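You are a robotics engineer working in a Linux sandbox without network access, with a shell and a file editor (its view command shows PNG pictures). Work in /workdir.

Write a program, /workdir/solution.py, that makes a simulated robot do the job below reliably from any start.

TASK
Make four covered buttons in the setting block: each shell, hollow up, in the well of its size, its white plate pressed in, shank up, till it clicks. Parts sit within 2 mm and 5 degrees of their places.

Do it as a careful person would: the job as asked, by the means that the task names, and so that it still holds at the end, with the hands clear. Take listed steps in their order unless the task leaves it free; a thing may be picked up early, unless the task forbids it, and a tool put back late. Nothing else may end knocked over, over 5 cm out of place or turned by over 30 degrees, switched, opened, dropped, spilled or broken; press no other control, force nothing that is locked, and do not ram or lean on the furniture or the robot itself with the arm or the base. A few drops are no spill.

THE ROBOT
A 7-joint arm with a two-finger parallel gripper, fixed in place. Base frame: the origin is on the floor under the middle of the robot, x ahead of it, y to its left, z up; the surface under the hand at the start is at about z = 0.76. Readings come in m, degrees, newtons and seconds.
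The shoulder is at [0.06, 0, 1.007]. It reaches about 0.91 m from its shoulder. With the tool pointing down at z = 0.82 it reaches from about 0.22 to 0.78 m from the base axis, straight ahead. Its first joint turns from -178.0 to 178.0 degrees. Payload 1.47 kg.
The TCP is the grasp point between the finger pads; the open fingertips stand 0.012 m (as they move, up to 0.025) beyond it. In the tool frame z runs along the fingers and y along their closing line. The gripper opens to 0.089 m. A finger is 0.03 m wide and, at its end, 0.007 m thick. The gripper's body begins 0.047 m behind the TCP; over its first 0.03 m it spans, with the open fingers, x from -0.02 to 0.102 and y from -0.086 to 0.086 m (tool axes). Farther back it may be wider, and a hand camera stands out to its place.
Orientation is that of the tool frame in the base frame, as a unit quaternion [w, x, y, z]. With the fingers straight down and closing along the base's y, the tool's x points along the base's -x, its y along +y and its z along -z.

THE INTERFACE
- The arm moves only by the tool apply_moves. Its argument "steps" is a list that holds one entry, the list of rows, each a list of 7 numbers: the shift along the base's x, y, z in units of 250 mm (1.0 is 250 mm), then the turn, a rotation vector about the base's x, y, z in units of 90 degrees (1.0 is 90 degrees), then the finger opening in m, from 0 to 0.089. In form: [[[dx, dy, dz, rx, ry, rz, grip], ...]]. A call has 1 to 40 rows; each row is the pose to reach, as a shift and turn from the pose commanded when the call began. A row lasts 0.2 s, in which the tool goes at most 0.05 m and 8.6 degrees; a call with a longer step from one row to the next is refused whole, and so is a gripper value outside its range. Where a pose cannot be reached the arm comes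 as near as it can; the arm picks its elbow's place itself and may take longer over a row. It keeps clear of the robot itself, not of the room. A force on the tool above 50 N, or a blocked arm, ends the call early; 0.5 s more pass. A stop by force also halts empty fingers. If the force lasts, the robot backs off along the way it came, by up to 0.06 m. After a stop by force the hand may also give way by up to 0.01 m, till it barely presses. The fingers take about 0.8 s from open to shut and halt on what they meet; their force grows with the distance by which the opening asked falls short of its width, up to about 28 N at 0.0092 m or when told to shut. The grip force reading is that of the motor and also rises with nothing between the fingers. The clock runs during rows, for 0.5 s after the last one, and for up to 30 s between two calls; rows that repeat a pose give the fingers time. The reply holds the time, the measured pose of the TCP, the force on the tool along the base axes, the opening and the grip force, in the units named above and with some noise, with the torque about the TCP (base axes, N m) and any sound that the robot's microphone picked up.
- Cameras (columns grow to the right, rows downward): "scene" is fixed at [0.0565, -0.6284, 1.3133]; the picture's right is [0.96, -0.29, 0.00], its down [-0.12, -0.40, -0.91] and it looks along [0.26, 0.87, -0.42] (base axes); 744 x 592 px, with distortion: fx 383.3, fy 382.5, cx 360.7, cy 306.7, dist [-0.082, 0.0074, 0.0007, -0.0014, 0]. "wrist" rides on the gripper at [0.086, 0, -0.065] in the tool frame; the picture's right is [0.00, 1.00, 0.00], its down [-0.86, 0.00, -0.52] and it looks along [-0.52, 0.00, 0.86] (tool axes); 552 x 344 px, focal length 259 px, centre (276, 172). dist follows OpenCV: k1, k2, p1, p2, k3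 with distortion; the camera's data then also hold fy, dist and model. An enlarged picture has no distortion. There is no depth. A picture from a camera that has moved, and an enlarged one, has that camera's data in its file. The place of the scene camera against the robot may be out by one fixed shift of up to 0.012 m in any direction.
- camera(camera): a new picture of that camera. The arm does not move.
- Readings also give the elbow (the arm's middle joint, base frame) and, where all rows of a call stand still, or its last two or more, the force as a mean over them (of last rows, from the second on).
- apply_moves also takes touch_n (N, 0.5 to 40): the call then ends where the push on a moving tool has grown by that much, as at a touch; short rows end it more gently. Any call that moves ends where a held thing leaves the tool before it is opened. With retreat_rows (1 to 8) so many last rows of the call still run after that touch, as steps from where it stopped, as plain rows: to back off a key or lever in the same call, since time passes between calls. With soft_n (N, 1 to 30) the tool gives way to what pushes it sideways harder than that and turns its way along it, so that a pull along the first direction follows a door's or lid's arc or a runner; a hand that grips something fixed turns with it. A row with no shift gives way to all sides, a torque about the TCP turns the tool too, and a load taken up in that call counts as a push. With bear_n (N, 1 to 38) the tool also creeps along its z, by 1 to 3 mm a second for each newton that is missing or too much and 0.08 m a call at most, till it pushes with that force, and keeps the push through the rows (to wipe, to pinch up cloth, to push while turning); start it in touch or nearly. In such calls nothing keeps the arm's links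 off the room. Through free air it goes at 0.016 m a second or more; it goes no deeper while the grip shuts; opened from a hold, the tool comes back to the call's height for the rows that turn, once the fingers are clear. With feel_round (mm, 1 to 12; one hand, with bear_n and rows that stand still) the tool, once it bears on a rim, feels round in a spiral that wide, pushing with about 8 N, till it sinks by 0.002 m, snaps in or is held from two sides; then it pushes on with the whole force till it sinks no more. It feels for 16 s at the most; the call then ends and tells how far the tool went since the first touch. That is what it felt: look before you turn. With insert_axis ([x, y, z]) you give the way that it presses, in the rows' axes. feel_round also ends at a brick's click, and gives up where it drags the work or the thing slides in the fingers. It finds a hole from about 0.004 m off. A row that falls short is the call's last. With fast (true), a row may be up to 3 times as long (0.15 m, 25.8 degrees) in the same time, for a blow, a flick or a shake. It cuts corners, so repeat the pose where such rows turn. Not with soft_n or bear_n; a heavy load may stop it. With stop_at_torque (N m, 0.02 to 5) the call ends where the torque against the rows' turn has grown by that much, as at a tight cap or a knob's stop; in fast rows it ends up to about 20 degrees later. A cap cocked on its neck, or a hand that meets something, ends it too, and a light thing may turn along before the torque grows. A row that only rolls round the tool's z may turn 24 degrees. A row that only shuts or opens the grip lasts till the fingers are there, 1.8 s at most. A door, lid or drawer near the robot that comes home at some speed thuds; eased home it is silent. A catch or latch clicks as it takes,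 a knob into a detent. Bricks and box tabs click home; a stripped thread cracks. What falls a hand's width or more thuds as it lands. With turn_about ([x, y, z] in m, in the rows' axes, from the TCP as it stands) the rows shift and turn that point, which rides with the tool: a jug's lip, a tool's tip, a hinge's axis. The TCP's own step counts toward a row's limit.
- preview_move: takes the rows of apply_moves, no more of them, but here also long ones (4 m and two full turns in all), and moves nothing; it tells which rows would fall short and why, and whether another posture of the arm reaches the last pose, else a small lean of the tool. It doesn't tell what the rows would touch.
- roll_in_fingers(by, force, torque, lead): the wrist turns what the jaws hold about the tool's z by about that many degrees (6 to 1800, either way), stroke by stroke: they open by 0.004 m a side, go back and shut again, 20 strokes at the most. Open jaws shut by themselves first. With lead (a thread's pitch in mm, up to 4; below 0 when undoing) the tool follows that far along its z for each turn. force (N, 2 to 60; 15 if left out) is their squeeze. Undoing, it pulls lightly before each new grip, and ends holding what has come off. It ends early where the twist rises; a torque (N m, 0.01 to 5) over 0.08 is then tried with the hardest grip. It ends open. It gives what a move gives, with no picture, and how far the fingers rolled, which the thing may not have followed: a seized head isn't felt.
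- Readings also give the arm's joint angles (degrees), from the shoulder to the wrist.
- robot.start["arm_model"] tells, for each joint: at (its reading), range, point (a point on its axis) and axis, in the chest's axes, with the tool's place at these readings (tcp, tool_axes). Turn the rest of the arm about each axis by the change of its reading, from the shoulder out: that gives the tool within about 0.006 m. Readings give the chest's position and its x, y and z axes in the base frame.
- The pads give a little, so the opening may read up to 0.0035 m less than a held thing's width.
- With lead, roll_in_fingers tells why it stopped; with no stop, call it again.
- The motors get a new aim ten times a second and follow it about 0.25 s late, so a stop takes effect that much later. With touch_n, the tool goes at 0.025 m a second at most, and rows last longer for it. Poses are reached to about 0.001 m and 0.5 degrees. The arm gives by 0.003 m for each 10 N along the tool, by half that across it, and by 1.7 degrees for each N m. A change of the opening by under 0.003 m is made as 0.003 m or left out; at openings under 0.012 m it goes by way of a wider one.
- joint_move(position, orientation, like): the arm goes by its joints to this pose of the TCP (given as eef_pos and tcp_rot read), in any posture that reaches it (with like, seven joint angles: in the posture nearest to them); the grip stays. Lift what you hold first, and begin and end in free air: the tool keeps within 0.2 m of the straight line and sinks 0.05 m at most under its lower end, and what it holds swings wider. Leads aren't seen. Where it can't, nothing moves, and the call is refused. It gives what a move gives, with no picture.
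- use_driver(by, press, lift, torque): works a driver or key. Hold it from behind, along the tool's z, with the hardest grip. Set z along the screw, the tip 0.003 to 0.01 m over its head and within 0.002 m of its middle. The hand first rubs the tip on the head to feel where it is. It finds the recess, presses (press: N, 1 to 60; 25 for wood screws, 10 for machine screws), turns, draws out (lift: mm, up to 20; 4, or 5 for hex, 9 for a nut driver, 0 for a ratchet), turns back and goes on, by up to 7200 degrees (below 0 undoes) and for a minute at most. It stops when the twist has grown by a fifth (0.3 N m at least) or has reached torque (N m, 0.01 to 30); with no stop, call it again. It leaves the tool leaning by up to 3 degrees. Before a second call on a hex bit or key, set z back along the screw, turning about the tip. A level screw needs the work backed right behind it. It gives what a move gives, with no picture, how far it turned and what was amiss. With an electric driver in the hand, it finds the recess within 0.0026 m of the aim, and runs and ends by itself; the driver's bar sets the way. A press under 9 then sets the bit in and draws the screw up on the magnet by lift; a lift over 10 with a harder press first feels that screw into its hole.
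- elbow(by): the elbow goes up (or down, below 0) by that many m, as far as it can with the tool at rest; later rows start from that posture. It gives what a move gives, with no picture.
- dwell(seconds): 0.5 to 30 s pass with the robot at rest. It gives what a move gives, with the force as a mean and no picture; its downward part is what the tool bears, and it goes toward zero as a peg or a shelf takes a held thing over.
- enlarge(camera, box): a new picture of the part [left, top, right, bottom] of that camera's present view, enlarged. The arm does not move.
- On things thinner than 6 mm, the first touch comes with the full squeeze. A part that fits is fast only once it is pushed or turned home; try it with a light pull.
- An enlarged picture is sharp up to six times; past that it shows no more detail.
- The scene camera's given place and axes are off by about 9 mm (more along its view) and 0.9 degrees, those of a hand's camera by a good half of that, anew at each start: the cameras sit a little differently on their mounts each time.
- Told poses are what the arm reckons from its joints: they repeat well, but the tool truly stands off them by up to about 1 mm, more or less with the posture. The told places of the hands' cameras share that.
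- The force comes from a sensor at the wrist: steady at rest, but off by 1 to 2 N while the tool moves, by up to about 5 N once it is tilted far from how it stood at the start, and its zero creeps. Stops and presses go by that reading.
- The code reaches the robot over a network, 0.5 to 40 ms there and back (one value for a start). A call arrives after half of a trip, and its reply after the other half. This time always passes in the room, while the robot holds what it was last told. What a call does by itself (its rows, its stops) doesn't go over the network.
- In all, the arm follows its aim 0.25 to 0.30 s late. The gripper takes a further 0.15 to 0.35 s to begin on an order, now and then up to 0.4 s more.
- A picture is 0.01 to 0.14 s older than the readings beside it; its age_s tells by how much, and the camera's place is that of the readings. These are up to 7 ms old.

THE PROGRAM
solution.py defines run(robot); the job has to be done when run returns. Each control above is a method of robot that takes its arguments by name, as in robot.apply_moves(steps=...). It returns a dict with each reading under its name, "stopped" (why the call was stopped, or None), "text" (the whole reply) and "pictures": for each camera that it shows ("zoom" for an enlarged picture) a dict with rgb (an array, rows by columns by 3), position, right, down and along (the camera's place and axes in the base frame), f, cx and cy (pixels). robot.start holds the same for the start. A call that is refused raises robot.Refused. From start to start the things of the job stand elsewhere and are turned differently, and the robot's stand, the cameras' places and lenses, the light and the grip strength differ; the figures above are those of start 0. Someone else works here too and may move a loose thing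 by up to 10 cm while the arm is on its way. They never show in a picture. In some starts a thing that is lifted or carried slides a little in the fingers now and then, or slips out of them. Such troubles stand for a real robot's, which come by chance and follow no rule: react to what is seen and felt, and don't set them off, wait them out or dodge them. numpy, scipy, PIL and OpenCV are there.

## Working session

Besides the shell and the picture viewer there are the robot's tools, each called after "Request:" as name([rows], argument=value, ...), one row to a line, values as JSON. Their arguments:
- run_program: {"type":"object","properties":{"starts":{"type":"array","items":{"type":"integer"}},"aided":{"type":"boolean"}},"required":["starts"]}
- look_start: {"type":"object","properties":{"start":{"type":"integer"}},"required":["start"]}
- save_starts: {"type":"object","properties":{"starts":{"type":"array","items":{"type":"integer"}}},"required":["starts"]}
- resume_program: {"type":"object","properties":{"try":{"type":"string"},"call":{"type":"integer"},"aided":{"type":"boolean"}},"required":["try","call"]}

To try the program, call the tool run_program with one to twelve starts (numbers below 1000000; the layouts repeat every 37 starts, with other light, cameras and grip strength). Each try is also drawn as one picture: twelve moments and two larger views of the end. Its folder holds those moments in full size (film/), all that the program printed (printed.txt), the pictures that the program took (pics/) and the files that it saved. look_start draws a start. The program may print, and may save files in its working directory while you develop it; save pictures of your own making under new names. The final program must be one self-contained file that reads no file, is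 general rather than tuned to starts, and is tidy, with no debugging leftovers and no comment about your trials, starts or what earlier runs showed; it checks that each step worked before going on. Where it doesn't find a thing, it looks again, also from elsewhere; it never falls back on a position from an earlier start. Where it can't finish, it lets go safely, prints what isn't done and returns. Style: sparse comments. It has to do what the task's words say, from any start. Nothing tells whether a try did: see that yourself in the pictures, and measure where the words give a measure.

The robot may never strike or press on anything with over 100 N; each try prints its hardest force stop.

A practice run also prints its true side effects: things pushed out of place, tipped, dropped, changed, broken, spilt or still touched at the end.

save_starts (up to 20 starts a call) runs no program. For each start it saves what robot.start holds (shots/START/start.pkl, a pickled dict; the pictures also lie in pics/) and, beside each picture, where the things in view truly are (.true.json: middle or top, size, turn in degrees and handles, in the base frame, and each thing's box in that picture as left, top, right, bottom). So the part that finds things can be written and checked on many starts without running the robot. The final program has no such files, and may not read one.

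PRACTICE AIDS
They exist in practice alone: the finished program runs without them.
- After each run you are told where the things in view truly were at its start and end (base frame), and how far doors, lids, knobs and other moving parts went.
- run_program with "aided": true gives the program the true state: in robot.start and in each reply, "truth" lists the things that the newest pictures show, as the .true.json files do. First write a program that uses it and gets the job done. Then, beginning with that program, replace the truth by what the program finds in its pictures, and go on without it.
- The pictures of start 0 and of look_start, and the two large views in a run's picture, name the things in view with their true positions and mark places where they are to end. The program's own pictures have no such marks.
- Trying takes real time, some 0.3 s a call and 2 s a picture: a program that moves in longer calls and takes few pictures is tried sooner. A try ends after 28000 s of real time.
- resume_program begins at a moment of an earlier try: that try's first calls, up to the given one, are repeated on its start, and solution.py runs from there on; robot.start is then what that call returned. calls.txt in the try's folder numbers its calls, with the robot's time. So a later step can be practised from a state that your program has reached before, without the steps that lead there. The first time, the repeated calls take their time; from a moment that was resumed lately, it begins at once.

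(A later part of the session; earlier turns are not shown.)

View /workdir/m1.png

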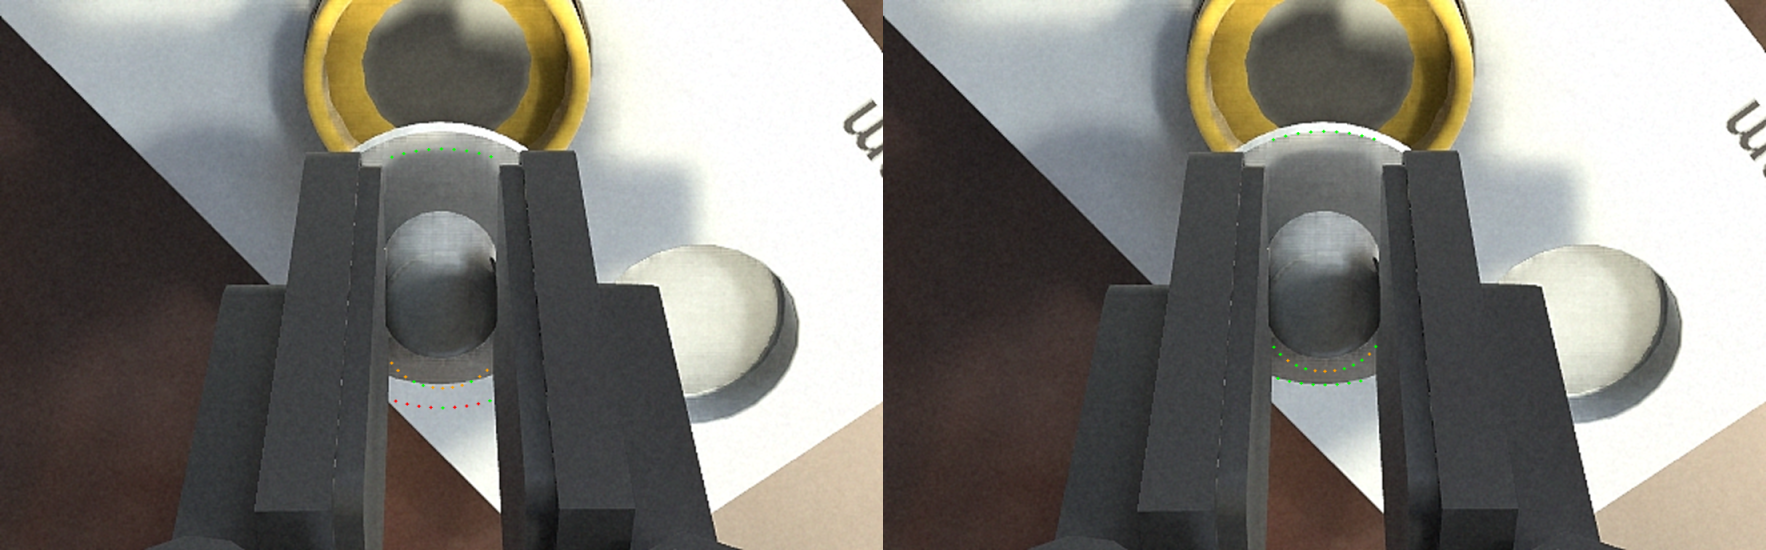

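```bash
cd /workdir && cat build.sh && wc -l *.py && cat job.py
```

```text
#!/bin/bash
cd /workdir
cat geo.py cam.py shapes.py arm.py job.py > clean.py
if [ "$1" = final ]; then cp clean.py solution.py; elif [ "$1" = inject ]; then cat clean.py dev.py inject.py > solution.py; else cat clean.py dev.py > solution.py; fi
python3 -m pyflakes clean.py 2>/dev/null; python3 -m py_compile solution.py && wc -l clean.py
   123 arm.py
    32 ba.py
    44 ba2.py
    40 ba3.py
    27 base.py
    56 cam.py
    12 chk.py
  1079 clean.py
    76 dev.py
    25 digest.py
    21 ex.py
   145 geo.py
    38 inject.py
   479 job.py
    30 lab.py
    22 lib.py
    10 look7.py
    14 mont.py
   276 shapes.py
    15 show.py
  1155 solution.py
     2 sub.py
    14 t1.py
     7 t10.py
     6 t11.py
     9 t12.py
     5 t13.py
     7 t14.py
    34 t15.py
     3 t16.py
    15 t17.py
    19 t18.py
     5 t19.py
    13 t2.py
    10 t20.py
    45 t21.py
    34 t22.py
    38 t23.py
    23 t24.py
     7 t25.py
    12 t3.py
    12 t4.py
    23 t5.py
    18 t6.py
    26 t7.py
    25 t8.py
     6 t9.py
     6 v.py
    20 v2.py
  4163 total


# ---------------------------------------------------------------- the job

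def stations(near):
    """Points to look down at, ring by ring round the robot, the nearest to this place first."""
    for radius, offset in ((0.6, 0), (0.72, 12), (0.46, 6)):
        bearings = azimuth(near) + np.arange(offset - 100, offset + 101, 25) * DEG
        ring = [[*SHOULDER[:2], TABLE] + radius * heading(bearing) for bearing in bearings if abs(bearing) < 100 * DEG]
        yield from sorted(ring, key=lambda point: norm(point - near))


def gripping_pose(pose, yaw, hold):
    """The tool pose that takes a part lying at this pose; it follows only a clear tilt."""
    axis = pose[:3, 2] if angle(pose[:3, 2], UP) > 5 * DEG else UP
    return upright(pose[:3, 3], axis, yaw) @ inv(hold)


class Job:
    def __init__(self, robot):
        self.arm = Arm(robot)
        self.block = None
        self.seen = {}      # loose part: its pose and how sure that is
        self.placed = {}    # seated part: its place in the block's frame
        self.held = None    # the part in the hand and its pose in the tool's frame
        self.origin = None  # the tool's pose when it took that part

    def look(self, point, distance, swing=0.0, lean=25 * DEG):
        self.arm.swing(view_pose(point, distance, swing, lean))
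        return self.arm.picture()

    def screens(self, part=None):
        """What else hides this part, or the block, in a picture."""
        screens = []
        if part:
            screens.append((self.block, [[*-BLOCK_HALF, -BLOCK_HEIGHT], [*BLOCK_HALF, -1.5 * MM]]))
        if self.held and self.held[0] != part:
            wide = self.held[0].radius
            screens.append((self.arm.pose @ self.held[1], [[-wide, -wide, 2 * MM], [wide, wide, 11 * MM]]))
        return screens

    # -- the block

    @property
    def block_shape(self):
        return Block([shell.size for shell in SHELLS if shell in self.placed])

    def seat(self, part, yaw=0.0):
        """Where a shell belongs in the block, or a plate in its shell before it is pressed."""
        place = WELLS[part.size] - WELL_DEPTH * UP
        if part.kind == 'plate':
            place = np.array([*self.placed.get(SHELLS[part.size], place)[:2], PLATE_LOOSE - WELL_DEPTH])
        return upright(transform(self.block, place), self.block[:3, 2], yaw)

    def find_block(self):
        last = self.block
        near = self.arm.pose[:3, 3] + [0.3, 0, 0] if last is None else last[:3, 3]
        for point in stations(near):
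            fit = spot_block(self.look(point, 0.37, 0, 30 * DEG), self.block_shape)
            if fit.match > 0.68 and fit.share > 0.4:
                fit = spot_block(self.look(fit.place, 0.25), self.block_shape)
                if fit.match > 0.72 and fit.share > 0.6:
                    turned_round = self.placed and fit.pose[:3, 0] @ last[:3, 0] < 0
                    self.block = fit.pose @ rigid(turn(np.pi * UP)) if turned_round else fit.pose
                    return
        raise Trouble('the setting block was not found')

    def check_block(self):
        """Corrects the block's pose from a new picture. Returns whether it is still about where it was."""
        fit = align(self.arm.picture(), self.block_shape, self.block, spread_of(1, 0.5, 0.02, 0.4), self.screens())
        if fit.match > 0.6:
            self.block = fit.pose
        return fit.match > 0.6

    def calibrate(self):
        """Finds how the camera sits on the hand by looking at the block from all round."""
        for _ in range(3):
            self.find_block()
            views, fits = [], []
            for swing, lean, distance in ((0, 30, 0.2), (70, 0, 0.21), (140, 0, 0.18), (0, 0, 0.17),
                                          (-70, 0, 0.21), (-140, 0, 0.18)):
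                view = self.look(self.block[:3, 3], distance, swing * DEG, lean * DEG)
                fit = align(view, self.block_shape, spot_block(view, self.block_shape).pose, spread_of(2, 2, 1, 0.5))
                if fit.match > 0.72:
                    views.append(view)
                    fits.append(fit)
            if len(views) >= 5:
                mount, block, misfit = solve_mount(views, fits)
                if misfit < 2.5 * MM:
                    self.arm.mount, self.block = mount, block
                    for view in views:
                        view.mount = mount
                        self.survey(view)
                    return
        raise Trouble('the hand camera could not be calibrated on the block')

    def fingertips_on(self, spot):
        """A pose that sets the shut fingertips on this spot of the block's frame: flat, or by their low edge."""
        point = transform(self.block, spot)
        for lean in np.array([0, 12, 16, 20, 24, 28, 32, 36, 40]) * DEG:
            axes = tool_axes(azimuth(point), lean)
            contact = np.array([1 * MM - FINGER_HALF_WIDTH if lean else 0, 0, self.arm.reach(0)])
            tool = rigid(axes, point - axes @ contact)
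            if reachable(tool, 0.02):
                return tool
        raise Trouble('the block is out of reach')

    def touch(self, spot):
        """Lowers the shut fingers onto the spot. Returns how far above it they met something, or None."""
        self.arm.set_grip(0)
        if not (self.arm.swing(shifted(self.fingertips_on(spot), 40 * MM * UP)) and self.check_block()):
            self.find_block()
            return None
        tool = self.fingertips_on(spot)
        if self.arm.settle(shifted(tool, 7 * MM * UP), pace=0.008, touch_n=6) and self.arm.feel(-14 * MM * UP):
            return self.arm.pose[2, 3] - tool[2, 3]
        return None

    def gauge_fingers(self):
        """Finds where the fingertips truly end by a light touch on the block, between its wells."""
        for _ in range(3):
            early = self.touch(np.array([-19, -22, 0]) * MM)
            self.arm.step(40 * MM * UP)
            if early is not None:
                self.arm.extra_reach = early
                return
        raise Trouble('the top of the block was not felt where it was seen')

    # -- finding parts

    def ground(self, eye, point):
        """Where a part stands that shows at this point over the table: on the block or on the table."""
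        raised = eye + (point - eye) * (1 + (self.block[2, 3] - TABLE) / (point[2] - eye[2]))
        if (abs(transform(inv(self.block), raised)[:2]) < BLOCK_HALF).all():
            return np.array([*raised[:2], self.block[2, 3]])
        return np.array([*point[:2], TABLE + 0.5 * MM])

    def fit_part(self, view, part, guess, spread):
        screens = self.screens(part)
        in_seat = norm((inv(self.seat(part)) @ guess)[:3, 3]) < 4 * MM
        fit = align(view, replace(part, sunk=in_seat), guess, spread, screens)
        return fit if part.has_its_colour(view, fit.pose, screens) else Fit(guess)

    def could_lie(self, part, fit):
        """Whether the fit puts the part neither inside the table or the block nor high in the air."""
        local = transform(inv(self.block), fit.place)[:2]
        on_block = (abs(local) < BLOCK_HALF).all() and norm(local - WELLS[part.size, :2]) > RADII[part.size]
        return fit.share > 0.5 and (self.block[2, 3] if on_block else TABLE) - 5 * MM < fit.place[2] < TABLE + 37 * MM

    def survey(self, view):
        """Notes the loose parts that the view shows."""
        taken = list(transform(self.block, WELLS))
        for kind, parts in (('shell', SHELLS), ('plate', PLATES)):
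            for point, score in round_things(view, kind):
                place = self.ground(view.camera[:3, 3], point)
                if min(norm((place - other)[:2]) for other in taken) < 12 * MM:
                    continue
                fits = {part: self.fit_part(view, part, upright(place), spread_of(2, 1.5, 2)) for part in parts}
                part, fit = max(fits.items(), key=lambda pair: pair[1].match)
                if fit.match > 0.62 and fit.share > 0.45:
                    taken.append(place)
                    merit = score * fit.match * fit.share
                    if part not in self.placed and merit > self.seen.get(part, (None, 0))[1]:
                        self.seen[part] = fit.pose, merit

    def measure(self, part, guess, spread):
        """Fits the part near the guess in an enlarged picture, with more leeway if it isn't just there."""
        view = self.arm.close_up(transform(guess, 6 * MM * UP), part.radius + 14 * MM)
        fit = self.fit_part(view, part, guess, spread)
        if fit.match < 0.8:
            loose = self.fit_part(view, part, guess, spread_of(3.5, 2.5, 8))
            loose = self.fit_part(view, part, loose.pose, spread_of(1.5, 1.5, 5))
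            if loose.match > fit.match + 0.15:
                return loose
        return fit

    def rummage(self, part, view, near):
        """The best fit of the part, askew or on top of something, among the round things near this place."""
        eye, best = view.camera[:3, 3], Fit(upright(near))
        axes = [turn(tilt * DEG * heading(2 * np.pi * turns / count)) @ UP
                for tilt, count in ((0, 1), (19, 6), (38, 11), (57, 15)) for turns in range(count)]
        for point in [near] + [point for point, _ in round_things(view, part.kind)]:
            ray = (eye - point) / (eye - point)[2]
            middles = [point + (TABLE + height * MM - point[2]) * ray for height in (7, 16, 25, 34)]
            if min(norm((middle - near)[:2]) for middle in middles) > 0.06:
                continue
            zoom = self.arm.close_up(point, part.radius + 20 * MM)
            fits = [self.fit_part(zoom, part, upright(middle - 6 * MM * axis, axis), spread_of(3, 3, 7))
                    for middle in middles for axis in axes]
            fit = self.measure(part, max(fits, key=lambda fit: fit.match * fit.share).pose, spread_of(1.5, 2, 4))
            if fit.match > best.match and self.could_lie(part, fit):
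                best = fit
        return best

    def examine(self, part):
        """Looks closely where the part was last seen. Returns its pose, or None."""
        for swing, lean in ((0, 25), (45, 15), (-45, 15)):
            last, _ = self.seen.pop(part)
            view = self.look(last[:3, 3], 0.2, swing * DEG, lean * DEG)
            self.survey(view)
            pose, merit = self.seen.setdefault(part, (last, 0))
            if norm(pose[:3, 3] - last[:3, 3]) < 0.03:
                fit = self.measure(part, pose, spread_of(1.5, 1.5, 3))
                if not (fit.match > 0.75 and self.could_lie(part, fit)):
                    fit = self.rummage(part, view, pose[:3, 3])
                if fit.match > 0.75:
                    self.seen[part] = fit.pose, 1.0
                    return fit.pose
                if not merit and fit.match < 0.5:
                    break
        del self.seen[part]
        return None

    def locate(self, part):
        near = self.seen[part][0][:3, 3] if part in self.seen else self.block[:3, 3]
        self.arm.rise(TRAVEL)
        self.arm.set_grip(OPEN)
        for point in (near, *stations(near)):
            if part in self.seen:
                pose = self.examine(part)
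                if pose is not None:
                    return pose
            self.survey(self.look(point, 0.37, 0, 30 * DEG))
        raise Trouble(f'the {part} was not found')

    # -- picking up

    def hold_for(self, part, lean):
        """The part's pose in the tool's frame, for a grip at this lean."""
        flat, leaning = ([15, 6.5], [8, 4]) if part.kind == 'shell' else ([20, 5.8], [8, 4.8])
        behind, height = (np.interp(lean, [0, 18 * DEG], pair) * MM for pair in zip(flat, leaning))
        axes = tool_axes(0, lean)
        low_corner = [-FINGER_HALF_WIDTH, 0, self.arm.reach(part.grip_width)]
        return inv(rigid(axes, [-behind, 0, height] - axes @ low_corner))

    def clearance(self, part, tool, opening):
        """The least room between the open hand and the table, the block or another part."""
        tip = self.arm.reach(opening)
        points = transform(tool, np.array([
            [x, side * (opening / 2 + out * thick), tip - back] for thick, back in FINGER_STEPS[:2]
            for x in np.linspace(-1, 1, 7) * FINGER_HALF_WIDTH for side in (-1, 1) for out in (0, 0.5, 1)]))
        local = transform(inv(self.block), points)
        beside = norm(np.maximum(abs(local[:, :2]) - BLOCK_HALF, 0), axis=1)
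        room = [transform(tool, PALM)[:, 2] - self.block[2, 3] - 18 * MM, 2 * (points[:, 2] - TABLE + 2 * MM),
                np.maximum(beside, 2 * local[:, 2])]
        others = {other: pose for other, (pose, _) in self.seen.items() if other != part}
        others.update({other: self.seat(other) for other in self.placed if other.size != part.size})
        for other, pose in others.items():
            local = transform(inv(pose), points)
            room.append(np.maximum(norm(local[:, :2], axis=1) - other.radius, 2 * (local[:, 2] - PLATE_HEIGHT)))
        return np.concatenate(room).min()

    def setting_pose(self, part, hold):
        """The tool pose that sets a part so held on its seat, turned as little as the arm needs; or None."""
        for swing in sorted(np.arange(-120, 121, 15) * DEG, key=abs):
            tool = self.seat(part, azimuth(self.seat(part)[:3, 3]) + swing) @ inv(hold)
            if comfortable(tool) and comfortable(shifted(tool, 40 * MM * UP)):
                return tool
        return None

    def plan_grip(self, part, pose):
        """The yaw, hold and opening that leave the fingers room and let the arm reach both the part and its seat."""
        plans = []
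        for lean in np.array([0, 10, 14, 18, 22, 26, 30, 34, 38]) * DEG:
            hold = self.hold_for(part, lean)
            if self.setting_pose(part, hold) is None:
                continue
            for swing in np.arange(-140, 141, 10) * DEG:
                yaw = azimuth(pose[:3, 3]) + swing
                tool = gripping_pose(pose, yaw, hold)
                if comfortable(tool) and comfortable(shifted(tool, 50 * MM * UP)):
                    for spare in (12 * MM, 6 * MM):
                        room = min(self.clearance(part, tool, part.grip_width + spare), 7 * MM)
                        cost = lean / DEG + 0.05 * abs(swing) / DEG - 6 * room / MM - 1.5 * spare / MM
                        if room > -10 * MM:
                            plans.append((cost, yaw, hold, part.grip_width + spare))
        if not plans:
            raise Trouble(f'the {part} lies where the hand cannot take it')
        return min(plans, key=lambda plan: plan[0])[1:]

    def holding(self, part):
        return abs(self.arm.width - part.grip_width) < 2.6 * MM

    def pick(self, part, pose):
        """Returns whether the part is in the hand and lifted."""
        arm = self.arm
        yaw, hold, opening = self.plan_grip(part, pose)
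        arm.set_grip(opening)
        if not arm.swing(shifted(gripping_pose(pose, yaw, hold), 40 * MM * UP)):
            return False
        fit = self.measure(part, pose, spread_of(1, 0.5, 2))
        if fit.match < 0.6:
            return False
        tool = gripping_pose(fit.pose, yaw, hold)
        if not arm.settle(shifted(tool, 14 * MM * UP), pace=0.008, touch_n=6):
            return False
        if arm.feel(tool[:3, 3] - arm.pose[:3, 3]):
            arm.step(1 * MM * UP)
        if arm.pose[2, 3] > tool[2, 3] + 3.5 * MM:
            return False
        arm.set_grip(part.grip_width - (4 * MM if part.kind == 'shell' else 6 * MM))
        if not self.holding(part):
            arm.set_grip(opening)
            return False
        self.origin = arm.pose
        hold = inv(arm.pose) @ tool @ hold
        hold[1, 3] = 0
        self.held = part, hold
        arm.step((self.block[2, 3] + CARRY - fit.place[2]) * UP, pace=0.012)
        return self.still_held()

    def still_held(self):
        """Whether the part is in the hand. If not, it is to be looked for under the hand."""
        part, hold = self.held
        if not self.holding(part):
            self.held = None
            under = np.array([*(self.arm.pose @ hold)[:2, 3], TABLE])
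            self.seen[part] = upright(self.ground(under + UP, under)), 0
        return self.held is not None

    # -- setting down

    def carry_over(self, part):
        """Brings the held part over its seat. Returns whether it is there, with the block in place."""
        tool = self.setting_pose(part, self.held[1])
        if tool is None:
            return False
        back = 10 * MM * unit(tool[:3, 0] * [-1, -1, 0])  # so that the camera sees the seat past the part
        above = shifted(tool, back + (self.block[2, 3] + CARRY - self.seat(part)[2, 3]) * UP)
        for _ in range(3):
            self.arm.move(above)
            if not self.still_held():
                return False
            if self.arm.at(above, 4 * MM):
                return self.check_block()
        return False

    def check_hold(self):
        """Measures how the part now sits in the fingers."""
        part, hold = self.held
        tool = self.arm.pose
        fit = self.measure(part, tool @ hold, np.array([1.5 * MM, 0.5 * MM, 1.5 * MM, 0.5 * DEG, 3 * DEG, 1e-4]))
        if fit.match > 0.6:
            self.held = part, inv(tool) @ fit.pose

    def release(self):
        part, _ = self.held
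        self.held = None
        self.arm.set_grip(part.grip_width + 8 * MM)
        self.arm.step(40 * MM * UP, pace=0.012)

    def put_back(self):
        """Sets the held part down where it was picked up."""
        self.arm.move(shifted(self.origin, (self.block[2, 3] + CARRY - TABLE) * UP))
        self.arm.move(shifted(self.origin, 10 * MM * UP), pace=0.01, touch_n=5)
        self.arm.feel(-12 * MM * UP)
        self.release()

    def ease_in(self, level):
        """Bears lightly on the edge that the held part has met, and gives way sideways so that it slides off."""
        arm, zero = self.arm, self.arm.force
        for _ in range(5):
            if arm.pose[2, 3] < level or arm.step(GIVE * (arm.force - zero - 4 * UP), pace=1 * MM, hold=2):
                break

    def insert(self, part):
        """Lowers the held part into its seat and lets go. Returns whether it got that far."""
        arm = self.arm
        if part.kind == 'plate':
            shell = SHELLS[part.size]
            fit = self.measure(shell, self.seat(shell), spread_of(1, 0.5, 1))
            if fit.match > 0.75 and fit.share > 0.25:
                self.placed[shell] = transform(inv(self.block), fit.place)
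        self.check_hold()
        ahead = (arm.pose @ self.held[1])[:3, 0]
        tool = self.seat(part, np.arctan2(ahead[1], ahead[0])) @ inv(self.held[1])
        gap = (WELL_DEPTH if part.kind == 'shell' else SHELL_HEIGHT - PLATE_LOOSE) + 4 * MM
        arm.settle(shifted(tool, gap * UP), pace=0.008, touch_n=5)
        if not self.still_held():
            return False
        if arm.feel(tool[:3, 3] - arm.pose[:3, 3] - 1 * MM * UP):
            self.ease_in(tool[2, 3] + 0.7 * MM)
        self.release()
        return True

    def sits(self, part, pose):
        """Whether a part at this pose is in its seat, which is then noted."""
        off = inv(self.seat(part)) @ pose
        if norm(off[:2, 3]) < 2 * MM and abs(off[2, 3] + 1 * MM) < 2.5 * MM and angle(off[:3, 2], UP) < 5 * DEG:
            self.placed[part] = transform(inv(self.block), pose[:3, 3])
            self.seen.pop(part, None)
            return True
        self.placed.pop(part, None)
        self.seen[part] = pose, 0
        return False

    def seated(self, part):
        """Looks whether the part under the hand is in its seat."""
        self.arm.set_grip(OPEN)
        fit = self.measure(part, self.seat(part), spread_of(1, 1, 3))
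        if fit.match > 0.7:
            return self.sits(part, fit.pose)
        self.seen[part] = self.seat(part), 0
        return False

    def place(self, part):
        for _ in range(6):
            pose = self.locate(part)
            if self.sits(part, pose):
                return
            if not self.pick(part, pose):
                continue
            if self.carry_over(part):
                if self.insert(part) and self.seated(part):
                    return
            elif self.held:
                self.put_back()
                self.find_block()
        raise Trouble(f'the {part} could not be set in its place')

    # -- pressing

    def push_home(self):
        """Pushes down ever harder, giving way sideways, till a snap or the limit; then eases off the same way."""
        arm = self.arm
        snaps, zero = arm.snaps, arm.force
        force, gone, give = np.zeros(3), np.zeros(3), GIVE
        for _ in range(14):
            shift = np.array([*(GIVE * force[:2]), -give * min(6, MOST_PUSH + 1 - force[2])])
            if arm.step(shift, pace=1 * MM, hold=2):
                return
            gone += shift
            gain = (arm.force - zero - force)[2]
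            force = arm.force - zero
            give = np.clip(-shift[2] / max(gain, 1), 0.25 * MM, 0.5 * MM)
            if arm.snaps > snaps or force[2] > MOST_PUSH or norm(force[:2]) > 15:
                break
        arm.step(-gone, pace=2 * MM)

    def press(self, plate, snaps):
        for _ in range(4):
            if self.arm.snaps > snaps:
                return
            if self.touch(np.array([*self.placed[plate][:2], PLATE_LOOSE + PLATE_HEIGHT - WELL_DEPTH])) is not None:
                self.push_home()
            self.arm.step(35 * MM * UP, pace=0.008)
        if self.arm.snaps == snaps:
            raise Trouble(f'the {plate} did not click')

    def make(self, size):
        self.place(SHELLS[size])
        snaps = self.arm.snaps
        self.place(PLATES[size])
        self.press(PLATES[size], snaps)
        if not (self.seated(PLATES[size]) or self.sits(PLATES[size], self.locate(PLATES[size]))):
            raise Trouble(f'the {PLATES[size]} clicked but is not seen in its place')

    def withdraw(self):
        if self.held:
            self.put_back()
        self.arm.rise(TRAVEL + 0.05)
        self.arm.set_grip(OPEN)


def run(robot):
    job, made = Job(robot), 0
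    try:
        job.calibrate()
        job.gauge_fingers()
        for size in (3, 2, 1, 0):
            try:
                job.make(size)
                made += 1
            except Trouble as trouble:
                print(f'Not done: {trouble}.')
    except (Trouble, robot.Refused) as trouble:
        print(f'Stopped: {trouble}.')
    job.withdraw()
    print(f'{made} of 4 buttons are made.')
```

```bash
cd /workdir && cat geo.py cam.py
```

```text
"""Makes four covered buttons: each shell goes into its well, then its plate is pressed in till it clicks."""
from dataclasses import dataclass, replace

import cv2
import numpy as np
from numpy.linalg import inv, norm
from scipy.ndimage import gaussian_filter1d, maximum_filter
from scipy.optimize import least_squares
from scipy.spatial.transform import Rotation

MM = 0.001
DEG = np.pi / 180
UP = np.array([0.0, 0.0, 1.0])
TABLE = 0.76
TRAVEL = TABLE + 0.12

SHOULDER = np.array([0.06, 0.0, 1.007])
UPPER_ARM, FOREARM, WRIST_OFFSET, HAND = 0.2977, 0.3512, 0.076, 0.247
OPEN = 0.089
FINGER_HALF_WIDTH = 15 * MM
FINGER_STEPS = np.array([[9, 0], [16, 16], [40, 45]]) * MM  # thickness from so far behind the tip on
PALM = np.array([[x, y, -47] for x in (-20, 102) for y in (-86, 86)]) * MM

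# The block's frame is in the middle of its top, a part's frame in the middle of its underside.
BLOCK_HALF = np.array([127.0, 42.0]) * MM
BLOCK_HEIGHT, BLOCK_SIDE, WELL_DEPTH = 20 * MM, 17.8 * MM, 7 * MM
WELLS = np.array([[-101, 2, 0], [-47, 2, 0], [15, 2, 0], [85, 2, 0]]) * MM
RADII = np.array([14, 18, 22, 26]) * MM
SHELL_HEIGHT, SHELL_FLOOR, RIM = 13 * MM, 7.5 * MM, 1.5 * MM
PLATE_HEIGHT, PLATE_TOP, SHANK_RADIUS = 13.5 * MM, 3.5 * MM, 6 * MM
PLATE_LOOSE = 9.7 * MM  # a plate's height in its shell before it is pressed

CARRY = 28 * MM  # a carried part's height over the block
MOST_PUSH = 42.0
GIVE = 0.3 * MM  # how far the arm yields for each newton


class Trouble(Exception):
    pass


# ---------------------------------------------------------------- geometry

def rigid(axes=np.eye(3), origin=(0, 0, 0)):
    pose = np.eye(4)
    pose[:3, :3], pose[:3, 3] = axes, origin
    return pose


def turn(vector):
    return Rotation.from_rotvec(vector).as_matrix()


def nudge(step):
    return rigid(turn(step[3:]), step[:3])


def twist(pose):
    return np.append(pose[:3, 3], Rotation.from_matrix(pose[:3, :3]).as_rotvec())


def shifted(pose, shift):
    return rigid(pose[:3, :3], pose[:3, 3] + shift)


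def transform(pose, points):
    return points @ pose[:3, :3].T + pose[:3, 3]


def unit(vectors):
    return vectors / np.maximum(norm(vectors, axis=-1, keepdims=True), 1e-12)


def angle(a, b):
    return np.arctan2(norm(np.cross(a, b)), a @ b)


def heading(yaw):
    return np.array([np.cos(yaw), np.sin(yaw), 0.0])


def azimuth(point):
    return np.arctan2(point[1] - SHOULDER[1], point[0] - SHOULDER[0])


def upright(origin, axis=UP, yaw=0.0):
    """The frame at origin whose z is axis and whose x heads along yaw."""
    side = unit(np.cross(axis, heading(yaw)))
    return rigid(np.column_stack([np.cross(side, axis), side, axis]), origin)


def tool_axes(yaw, lean):
    """Fingers down and leaning forward along yaw, with the camera on the forward side."""
    return turn(yaw * UP) @ turn([0, -lean, 0]) @ np.diag([1.0, -1.0, -1.0])


def finger_reach(width):
    """How far the fingertips stand beyond the TCP at this opening."""
    return np.interp(width / MM, [0, 10, 20, 30, 40, 50, 60, 70, 89],
                     [24.1, 24.8, 25.0, 24.8, 23.9, 22.6, 20.8, 18.4, 12.1]) * MM


def wrist_centre(tool):
    back = tool[:3, 3] - HAND * tool[:3, 2] - SHOULDER
    return back - WRIST_OFFSET * unit(back - (back @ tool[:3, 2]) * tool[:3, 2])


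def reachable(tool, margin=0.014):
    return 0.17 < norm(wrist_centre(tool)) < UPPER_ARM + FOREARM - margin


def posture(tool):
    """Joint angles near those that reach the pose with the elbow straight above the arm."""
    wrist = wrist_centre(tool)
    span, swing = norm(wrist), np.arctan2(wrist[1], wrist[0])
    bend = np.arccos(np.clip((span ** 2 - UPPER_ARM ** 2 - FOREARM ** 2) / (2 * UPPER_ARM * FOREARM), -1, 1))
    rise = angle(wrist, UP) - np.arctan2(FOREARM * np.sin(bend), UPPER_ARM + FOREARM * np.cos(bend))
    shoulder, elbow = rise - 10.2 * DEG, bend + 22.9 * DEG
    axes = turn([0, -shoulder - elbow, 0]) @ turn(-swing * UP) @ tool[:3, :3]
    roll = np.arctan2(axes[1, 2], axes[0, 2])
    spin = np.arctan2(-axes[2, 1], axes[2, 0])
    pitch = angle(axes[:, 2], UP)
    if abs(roll) > np.pi / 2:
        roll, pitch, spin = roll - np.copysign(np.pi, roll), -pitch, spin - np.copysign(np.pi, spin)
    return np.array([swing, shoulder, 0, elbow, roll, pitch, spin])


CAMERA = rigid(np.column_stack([[0, 1, 0], unit(np.array([-0.8557, 0, -0.5175])),
                                unit(np.array([-0.5175, 0, 0.8557]))]), [0.0863, 0, -0.0648])


def comfortable(tool, margin=0.014):
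    return reachable(tool, margin) and posture(tool)[5] > 20 * DEG and posture(tool)[3] < 145 * DEG


def view_pose(point, distance, swing=0.0, lean=25 * DEG):
    """A tool pose whose camera looks at the point, or as near it as the arm allows, leaning about as asked."""
    for back in np.arange(0, 0.4, 0.01):
        aim = point + np.sign(0.55 - norm((point - SHOULDER)[:2])) * back * heading(azimuth(point))
        for trial in sorted(np.arange(0, 46, 2.5) * DEG, key=lambda other: abs(other - lean)):
            axes = tool_axes(azimuth(point) + swing, trial)
            tool = rigid(axes, aim - axes @ transform(CAMERA, distance * UP))
            if comfortable(tool, 0.025):
                return tool
    raise Trouble('a place is too far away to look at')


# ---------------------------------------------------------------- pictures

class View:
    """A picture of the hand camera, its place corrected by the mount's error."""

    def __init__(self, picture, mount, width):
        axes = np.column_stack([picture['right'], picture['down'], picture['along']])
        self.told = rigid(Rotation.from_matrix(axes).as_matrix(), picture['position'])
        self.tool = self.told @ inv(CAMERA)
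        self.rgb = np.asarray(picture['rgb'], np.float32)
        self.size = np.array(self.rgb.shape[1::-1])
        self.focal = picture['f']
        self.centre = np.array([picture['cx'], picture['cy']])
        self.mount = mount
        self.width = width

    @property
    def camera(self):
        return self.told @ self.mount

    def project(self, points):
        local = transform(inv(self.camera), points)
        return self.centre + self.focal * local[..., :2] / np.maximum(local[..., 2:], 1e-3)

    def inside(self, pixels, border=3):
        return ((pixels > border) & (pixels < self.size - border)).all(-1)

    def sample(self, pixels):
        return cv2.remap(self.rgb, (pixels - 0.5).astype(np.float32), None, cv2.INTER_LINEAR,
                         borderMode=cv2.BORDER_REPLICATE)

    def sees(self, points, screens=()):
        """Which points are in the picture and behind neither a finger nor a screen: a pose with a box's corners."""
        inner, tip = self.width / 2 - 0.6 * MM, finger_reach(self.width) + 0.5 * MM
        half = FINGER_HALF_WIDTH + 0.7 * MM
        fingers = [(self.tool, [[-half, side * inner, -0.06], [half, side * (inner + thick), tip - back]])
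                   for side in (-1, 1) for thick, back in FINGER_STEPS]
        seen = self.inside(self.project(points))
        for pose, box in fingers + list(screens):
            eye = transform(inv(pose), self.camera[:3, 3])
            cuts = (np.array(box)[:, None] - eye) / (transform(inv(pose), points) - eye + 1e-9)
            enter, leave = cuts.min(0).max(1), cuts.max(0).min(1)
            seen &= ~((enter < leave) & (enter < 1) & (leave > 0))
        return seen

    def overhead(self, level, count):
        """The picture as if taken from straight above the plane z = level, and the places of its pixels."""
        eye, along = self.camera[:3, 3], self.camera[:3, 2]
        distance = (level - eye[2]) / min(along[2], -0.5)
        steps = np.linspace(-1.15, 1.15, count) * distance
        grid = np.dstack([*np.meshgrid(steps, steps), np.zeros((count, count))]) + eye + distance * along
        grid[..., 2] = level
        pixels = self.project(grid)
        return self.sample(pixels), grid, self.inside(pixels, 1)
```

```bash
cd /workdir && cat shapes.py arm.py
```

```text
# ---------------------------------------------------------------- shapes

# A contour has a row for each point: its place, its tangent, and 1 where an edge is sure to show, else 0.

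def ring_contour(eye, major, height, minor=0.0, half=0, sure=1, count=72):
    """The outline of a ring with a round section, seen from eye: all of it, or that on its upper or lower half."""
    around = np.arange(count) * 2 * np.pi / count
    radial = np.column_stack([np.cos(around), np.sin(around), np.zeros(count)])
    tangents = np.cross(UP, radial)
    core = major * radial + height * UP
    normals = unit(np.cross(core - eye, tangents))
    return np.column_stack([core + minor * normals, tangents, np.full(count, sure)])[half * normals[:, 2] >= 0]


def line_contour(start, end, sure):
    points = np.linspace(start, end, int(norm(end - start) / (4 * MM)))[1:-1]
    return np.column_stack([points, np.tile([*unit(end - start), sure], (len(points), 1))])


@dataclass(frozen=True)
class Part:
    kind: str
    size: int
    sunk: bool = False

    def __str__(self):
        return f'{self.kind} of the {2 * RADII[self.size] / MM:.0f} mm button'

    @property
    def radius(self):
        return RADII[self.size] - (0 if self.kind == 'shell' else 3 * MM)

    @property
    def grip_width(self):
        return 2 * (self.radius if self.kind == 'shell' else SHANK_RADIUS)

    def contour(self, eye):
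        if self.kind == 'shell':
            outer, fillet = self.radius + 0.16 * MM, 5.3 * MM
            rings = [(outer - RIM, SHELL_HEIGHT - RIM, RIM, 1), (outer - fillet, fillet, fillet, -1),
                     (0.6 * self.radius, SHELL_FLOOR)]
        else:
            outer, fillet = self.radius + 0.24 * MM, 1.5 * MM
            rings = [(outer, PLATE_TOP, 0, 1), (outer, PLATE_TOP - (0 if self.sunk else 2.3 * MM), 0, -1),
                     (SHANK_RADIUS - fillet, PLATE_HEIGHT - fillet, fillet, 1, 0, 36)]
        contour = np.vstack([ring_contour(eye, *ring) for ring in rings])
        return contour[~self.hides(contour[:, :3], eye)]

    def hides(self, points, eye):
        """Which points, in the part's frame, lie behind its wall or its shank."""
        if self.kind == 'shell':
            inner, outer, low, high = self.radius - 3 * MM, self.radius - 0.5 * MM, 5 * MM, SHELL_HEIGHT - 0.3 * MM
        else:
            inner, outer, low, high = -1, SHANK_RADIUS, PLATE_TOP, PLATE_HEIGHT - 0.5 * MM
        path = points[:, None] + unit(eye - points)[:, None] * (np.arange(2.5, 45, 1.5) * MM)[:, None]
        across, height = norm(path[..., :2], axis=-1), path[..., 2]
        return ((across > inner) & (across < outer) & (height > low) & (height < high)).any(1)

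    def has_its_colour(self, view, pose, screens):
        """Whether the rim at this pose shows coloured for a shell, or white for a plate."""
        height = SHELL_HEIGHT if self.kind == 'shell' else PLATE_TOP
        rim = transform(pose, ring_contour(UP, self.radius - RIM, height)[:, :3])
        rim = rim[view.sees(rim, screens)]
        if not len(rim):
            return False
        colours = view.sample(view.project(rim)[None])[0]
        saturation = np.median(1 - colours.min(1) / np.maximum(colours.max(1), 1))
        return saturation > 0.13 if self.kind == 'shell' else saturation < 0.25


SHELLS = [Part('shell', size) for size in range(4)]
PLATES = [Part('plate', size) for size in range(4)]


@dataclass
class Block:
    filled_wells: list

    def contour(self, eye):
        pieces = []
        for size, (well, radius) in enumerate(zip(WELLS, RADII)):
            rings = [(radius + 0.35 * MM, 0)]
            if size in self.filled_wells:
                rings = [(radius + 0.35 * MM, 0, 0, -1), (radius - RIM, SHELL_HEIGHT - WELL_DEPTH - RIM, RIM, 1)]
            pieces += [ring_contour(eye - well, *ring, count=36) + [*well, 0, 0, 0, 0] for ring in rings]
        corners = np.array([[1, 1, 0], [-1, 1, 0], [-1, -1, 0], [1, -1, 0]]) * [*BLOCK_HALF, 0]
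        for start, end in zip(corners, np.roll(corners, -1, 0)):
            to_eye = eye - (start + end) / 2
            side_seen = BLOCK_SIDE * (to_eye @ unit(np.cross(end - start, UP))) / (to_eye @ to_eye)
            if side_seen < 0:
                pieces.append(line_contour(start, end, 1))
            elif side_seen > 0.015:
                pieces += [line_contour(start - drop * UP, end - drop * UP, 0) for drop in (0, BLOCK_SIDE)]
        return np.vstack(pieces)


# ---------------------------------------------------------------- fitting a shape to a picture's edges

class Edges:
    """How strong an edge the picture shows at each offset across the shape's contour."""

    def __init__(self, view, shape, pose, reach, screens):
        to_camera = inv(view.camera) @ pose
        contour = shape.contour(inv(to_camera)[:3, 3])
        seen = view.sees(transform(pose, contour[:, :3]), screens)
        points, tangents, self.sure = contour[seen, :3], contour[seen, 3:6], contour[seen, 6] > 0
        self.share, self.count = self.sure.sum() / contour[:, 6].sum(), len(points)
        self.usable = self.sure.sum() >= 10
        if not self.usable:
            return
        local = transform(to_camera, points)
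        pixels = view.project(transform(pose, points))
        along = unit(view.project(transform(pose, points + 0.1 * MM * tangents)) - pixels)
        across = along[:, ::-1] * [1, -1]
        self.pixel = np.median(local[:, 2]) / view.focal

        # Offsets are in metres at the shape, and by_pose tells how a change of its pose moves them.
        slope = np.column_stack([across, -(across * local[:, :2]).sum(1) / local[:, 2]])
        slope *= view.focal * self.pixel / local[:, 2:]
        turned = slope @ to_camera[:3, :3]
        self.by_pose = np.hstack([turned, np.cross(points, turned)])

        reach = max(reach / self.pixel, 2.5)
        step = max(reach / 16, 0.5)
        offsets = np.arange(-np.ceil(reach / step) - 8, np.ceil(reach / step) + 9) * step
        line = pixels[:, None] + offsets[:, None] * across[:, None]
        profile = np.mean([view.sample(line + side * step * along[:, None]) for side in (-3, -1.5, 0, 1.5, 3)], 0)
        fine, broad = (norm(gaussian_filter1d(profile, width, axis=1, order=1), axis=2) for width in (1.5, 5))
        self.strength = np.maximum(fine - 0.8 * broad, 0)[:, 8:-8]
        self.offsets = offsets[8:-8] * self.pixel
        self.step = step * self.pixel

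    def best_shift(self, spread):
        """The change of pose, within about spread, that lays the contour on the most edges."""
        random = np.random.default_rng(0)
        merit = self.strength / (self.strength + 4)
        best = np.zeros(6)
        for scale in (1, 0.5, 0.25, 0.12):
            trials = np.vstack([best, best + scale * spread * random.standard_normal((700, 6))])
            places = np.rint((trials @ self.by_pose.T - self.offsets[0]) / self.step).astype(int)
            blurred = np.pad(gaussian_filter1d(merit, 3 * scale, axis=1), ((0, 0), (1, 1)))
            scores = blurred[np.arange(self.count), np.clip(places + 1, 0, blurred.shape[1] - 1)].mean(1)
            best = trials[np.argmax(scores - 0.002 * ((trials / spread) ** 2).sum(1))]
        return best

    def nearest(self):
        """The offset of the likeliest edge at each point, and whether there is one."""
        before, here, after = self.strength[:, :-2], self.strength[:, 1:-1], self.strength[:, 2:]
        closeness = np.exp(-0.5 * (self.offsets[1:-1] / (0.6 * self.offsets[-1])) ** 2)
        peaks = (here >= before) & (here > after) & (here > 1.2)
        index = np.arange(self.count), np.argmax(peaks * np.sqrt(here) * closeness, axis=1)
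        bend = np.minimum(before - 2 * here + after, -1e-6)[index]
        return self.offsets[1:-1][index[1]] + 0.5 * self.step * (before - after)[index] / bend, peaks[index]

    @property
    def tolerance(self):
        return max(0.7 * self.pixel, 0.25 * MM)


def robust_step(slopes, offsets, tolerance, spread, so_far):
    """Least squares that ignores stray edges and keeps so_far + step within about spread."""
    step = np.zeros(len(spread))
    for looseness in (3, 2, 1, 1):
        weights = (1 + ((offsets - slopes @ step) / (looseness * tolerance)) ** 2) ** -2 / (2 * tolerance) ** 2
        step = np.linalg.solve(slopes.T @ (weights[:, None] * slopes) + np.diag(spread ** -2.0),
                               slopes.T @ (weights * offsets) - so_far / spread ** 2)
    return step


@dataclass
class Fit:
    pose: np.ndarray
    match: float = 0.0
    share: float = 0.0

    @property
    def place(self):
        return self.pose[:3, 3]


def spread_of(shift, rise, tilt, spin=0.01):
    return np.array([shift * MM, shift * MM, rise * MM, tilt * DEG, tilt * DEG, spin * DEG])


def align(view, shape, guess, spread, screens=()):
    """Fits the shape near the guess. Tells the share of its contour in view, and how much of that lies on edges."""
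    reach = 2.5 * spread[:3].max() + 1 * MM
    edges = Edges(view, shape, guess, reach, screens)
    if not edges.usable:
        return Fit(guess)
    change = edges.best_shift(spread)
    for reach in (1.6 * MM, 1.0 * MM, 0.7 * MM, 0.7 * MM):
        edges = Edges(view, shape, guess @ nudge(change), reach, screens)
        if not edges.usable:
            return Fit(guess)
        offsets, found = edges.nearest()
        step = robust_step(edges.by_pose[found], offsets[found], edges.tolerance, spread, change)
        change = change + step
    on_edge = found & (abs(offsets - edges.by_pose @ step) < edges.tolerance)
    return Fit(guess @ nudge(change), on_edge[edges.sure].mean(), edges.share)


# ---------------------------------------------------------------- finding things

def contrast(image, width, limit):
    """Each pixel's difference from its surroundings, limited in size so that glare counts no more than an edge."""
    detail = np.atleast_3d(cv2.GaussianBlur(image, None, 0.7) - cv2.GaussianBlur(image, None, width))
    return detail / np.sqrt((detail ** 2).sum(2, keepdims=True) + limit ** 2)


def likeness(feature, mask, width):
    """How well the contrast of the mask's figure fits round each pixel, from -1 to 1 for each channel."""
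    mask = mask.astype(np.float32)
    kernel = cv2.GaussianBlur(mask, None, 0.7) - cv2.GaussianBlur(mask, None, width)
    return np.atleast_3d(cv2.filter2D(feature, -1, kernel / abs(kernel).sum(), borderType=cv2.BORDER_CONSTANT))


def summits(scores, apart, least, most):
    """The indices (layer, row, column) of the highest local peaks in a stack of score maps."""
    top = scores.max(0)
    rows, columns = np.nonzero((top == maximum_filter(top, apart)) & (top > least))
    order = np.argsort(-top[rows, columns])[:most]
    return [(scores[:, row, column].argmax(), row, column) for row, column in zip(rows[order], columns[order])]


def spot_block(view, block, screens=()):
    image, grid, valid = view.overhead(TABLE + BLOCK_HEIGHT, 280)
    pixel = grid[0, 1, 0] - grid[0, 0, 0]
    feature = contrast(image.min(2), 3, 12) * valid[..., None]
    half = int(norm(BLOCK_HALF) / pixel) + 8
    y, x = np.mgrid[-half:half + 1, -half:half + 1] * pixel
    yaws = np.arange(0, 180, 3) * DEG
    scores = np.array([likeness(feature, (abs(x * np.cos(yaw) + y * np.sin(yaw)) < BLOCK_HALF[0])
                                & (abs(y * np.cos(yaw) - x * np.sin(yaw)) < BLOCK_HALF[1]), 3)[..., 0]
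                       for yaw in yaws])
    fits = [align(view, block, upright(grid[row, column], UP, yaws[layer] + flip), spread_of(5, 8, 1, 1.5), screens)
            for layer, row, column in summits(scores, 7, 0.2, 3) for flip in (0, np.pi)]
    return max(fits, key=lambda fit: fit.match * fit.share, default=Fit(np.eye(4)))


def round_things(view, kind):
    """Places on the table where something like a shell or a plate shows, each with its score."""
    image, grid, valid = view.overhead(TABLE + (9 * MM if kind == 'shell' else PLATE_TOP), 560)
    pixel = grid[0, 1, 0] - grid[0, 0, 0]
    width = 4 * MM / pixel
    if kind == 'shell':
        feature = contrast(image @ np.float32([[0.7, 0.4], [-0.7, 0.4], [0, -0.8]]), width, 8)
    else:
        feature = contrast(image.min(2), width, 15)
    half = int(RADII[-1] / pixel + 3 * width)
    distance = norm(np.mgrid[-half:half + 1, -half:half + 1], axis=0) * pixel
    scores = []
    for part in SHELLS if kind == 'shell' else PLATES:
        hole = 0.6 * part.radius if kind == 'shell' else -1
        score = likeness(feature * valid[..., None], (distance < part.radius) & (distance > hole), width)
        scores.append(norm(score, axis=2) if kind == 'shell' else score[..., 0])
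    least = 0.28 if kind == 'shell' else 0.36
    return [(grid[row, column], scores[size][row, column])
            for size, row, column in summits(np.array(scores), int(24 * MM / pixel), least, 12)]


def solve_mount(views, fits):
    """The camera's error on its mount and the block's pose that agree with all the views, and the worst misfit."""
    sights = [inv(view.camera) @ fit.pose for view, fit in zip(views, fits)]

    def misfits(change):
        block, mount = fits[0].pose @ nudge(change[6:]), nudge(change[:6])
        return np.array([twist(inv(block) @ view.told @ mount @ sight) for view, sight in zip(views, sights)])

    def errors(change):
        return np.append(misfits(change) / spread_of(0.3, 0.4, 0.2, 0.07), change[:6] / spread_of(8, 8, 0.4, 0.4))

    change = least_squares(errors, np.zeros(12), x_scale=1 * MM, loss='soft_l1').x
    return nudge(change[:6]), fits[0].pose @ nudge(change[6:]), norm(misfits(change)[:, :3], axis=1).max()


# ---------------------------------------------------------------- the arm

class Arm:
    """Moves and pictures in one frame: that of the hand camera's told poses."""

    def __init__(self, robot):
        self.robot = robot
        self.reply = robot.start
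        self.grip = OPEN
        self.mount = np.eye(4)
        self.extra_reach = 0.0
        self.snaps = 0
        self.biases = []
        self.first_view = self._view(robot.start, 'wrist')

    @property
    def pose(self):
        axes = Rotation.from_quat(np.roll(self.reply['tcp_rot'], -1)).as_matrix()
        return rigid(axes, self.reply['eef_pos'] + self.bias)

    @property
    def bias(self):
        return np.median(self.biases[-9:], axis=0)

    @property
    def width(self):
        return self.reply['width']

    @property
    def force(self):
        return np.array(self.reply.get('mean force', self.reply['force']))

    def reach(self, width):
        return finger_reach(width) + self.extra_reach

    def _listen(self, reply):
        heard = str(reply.get('heard', ''))
        self.snaps += 'snap' in heard or 'click' in heard

    def _note(self, reply):
        self._listen(reply)
        self.reply = reply
        return reply['stopped']

    def _view(self, reply, name):
        self._listen(reply)
        view = View(reply['pictures'][name], self.mount, self.width)
        self.biases.append(view.tool[:3, 3] - self.reply['eef_pos'])
        return view

    def picture(self):
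        return self._view(self.robot.camera(camera='wrist'), 'wrist')

    def close_up(self, point, radius):
        """An enlarged picture of the ball of this radius round the point."""
        whole = self.first_view
        local = transform(inv(self.pose @ CAMERA @ self.mount), point)
        middle = whole.centre + whole.focal * local[:2] / local[2]
        half = whole.size / 2 * np.clip(2 * whole.focal * radius / local[2] / whole.size[1], 1 / 6, 1)
        middle = np.clip(middle, half, whole.size - half)
        box = [int(round(edge)) for edge in (*(middle - half), *(middle + half))]
        return self._view(self.robot.enlarge(camera='wrist', box=box), 'zoom')

    def rest(self):
        self._note(self.robot.dwell(seconds=0.5))

    def step(self, shift=(0, 0, 0), spin=(0, 0, 0), pace=0.025, hold=1, **options):
        """Shifts and turns the tool by about pace a row. Returns why it stopped early, if it did."""
        count = int(np.clip(np.ceil(max(norm(shift) / pace, norm(spin) / (5 * DEG))), 1, 40 - hold))
        parts = np.minimum(np.arange(1, count + hold + 1) / count, 1)
        if not options:
            parts = parts - 0.4 * np.sin(2 * np.pi * parts) / (2 * np.pi)
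        row = np.concatenate([np.divide(shift, 0.25), np.divide(spin, 90 * DEG)])
        rows = [[*(part * row).tolist(), float(self.grip)] for part in parts]
        return self._note(self.robot.apply_moves(steps=[rows], **options))

    def move(self, target, **options):
        pose = self.pose
        spin = Rotation.from_matrix(target[:3, :3] @ pose[:3, :3].T).as_rotvec()
        return self.step(target[:3, 3] - pose[:3, 3], spin, **options)

    def at(self, target, within):
        error = inv(target) @ self.pose
        return norm(error[:3, 3]) < within and Rotation.from_matrix(error[:3, :3]).magnitude() < 1.5 * DEG

    def settle(self, target, **options):
        """Moves to the pose and corrects what is left. Returns whether it is there."""
        for _ in range(3):
            if self.move(target, **options) or self.at(target, 0.6 * MM):
                break
        return self.at(target, 1.5 * MM)

    def feel(self, shift, force=3.0):
        """Creeps along the shift till something is touched. Returns whether that happened."""
        return bool(self.step(shift, pace=1 * MM, touch_n=force))

    def set_grip(self, width):
        self.grip = float(np.clip(width, 0, OPEN))
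        self.step(hold=0)

    def rise(self, height):
        if self.pose[2, 3] < height - 5 * MM:
            self.step((height - self.pose[2, 3]) * UP, hold=0)

    def swing(self, target):
        """Goes through free air to the pose, in the plain elbow-up posture. Returns whether it got there."""
        self.rise(TRAVEL)
        above = shifted(target, max(TRAVEL - target[2, 3], 0) * UP)
        while not reachable(above, 0.008) and norm(wrist_centre(above)) > 0.5:
            above = shifted(above, -5 * MM * heading(azimuth(above[:3, 3])))
        try:
            self._note(self.robot.joint_move(
                position=(above[:3, 3] - self.bias).tolist(),
                orientation=np.roll(Rotation.from_matrix(above[:3, :3]).as_quat(), 1).tolist(),
                like=(posture(above) / DEG).tolist()))
        except self.robot.Refused:
            return False
        self.rest()
        if not self.at(target, 2 * MM):
            self.move(target)
        return self.at(target, 5 * MM)
```

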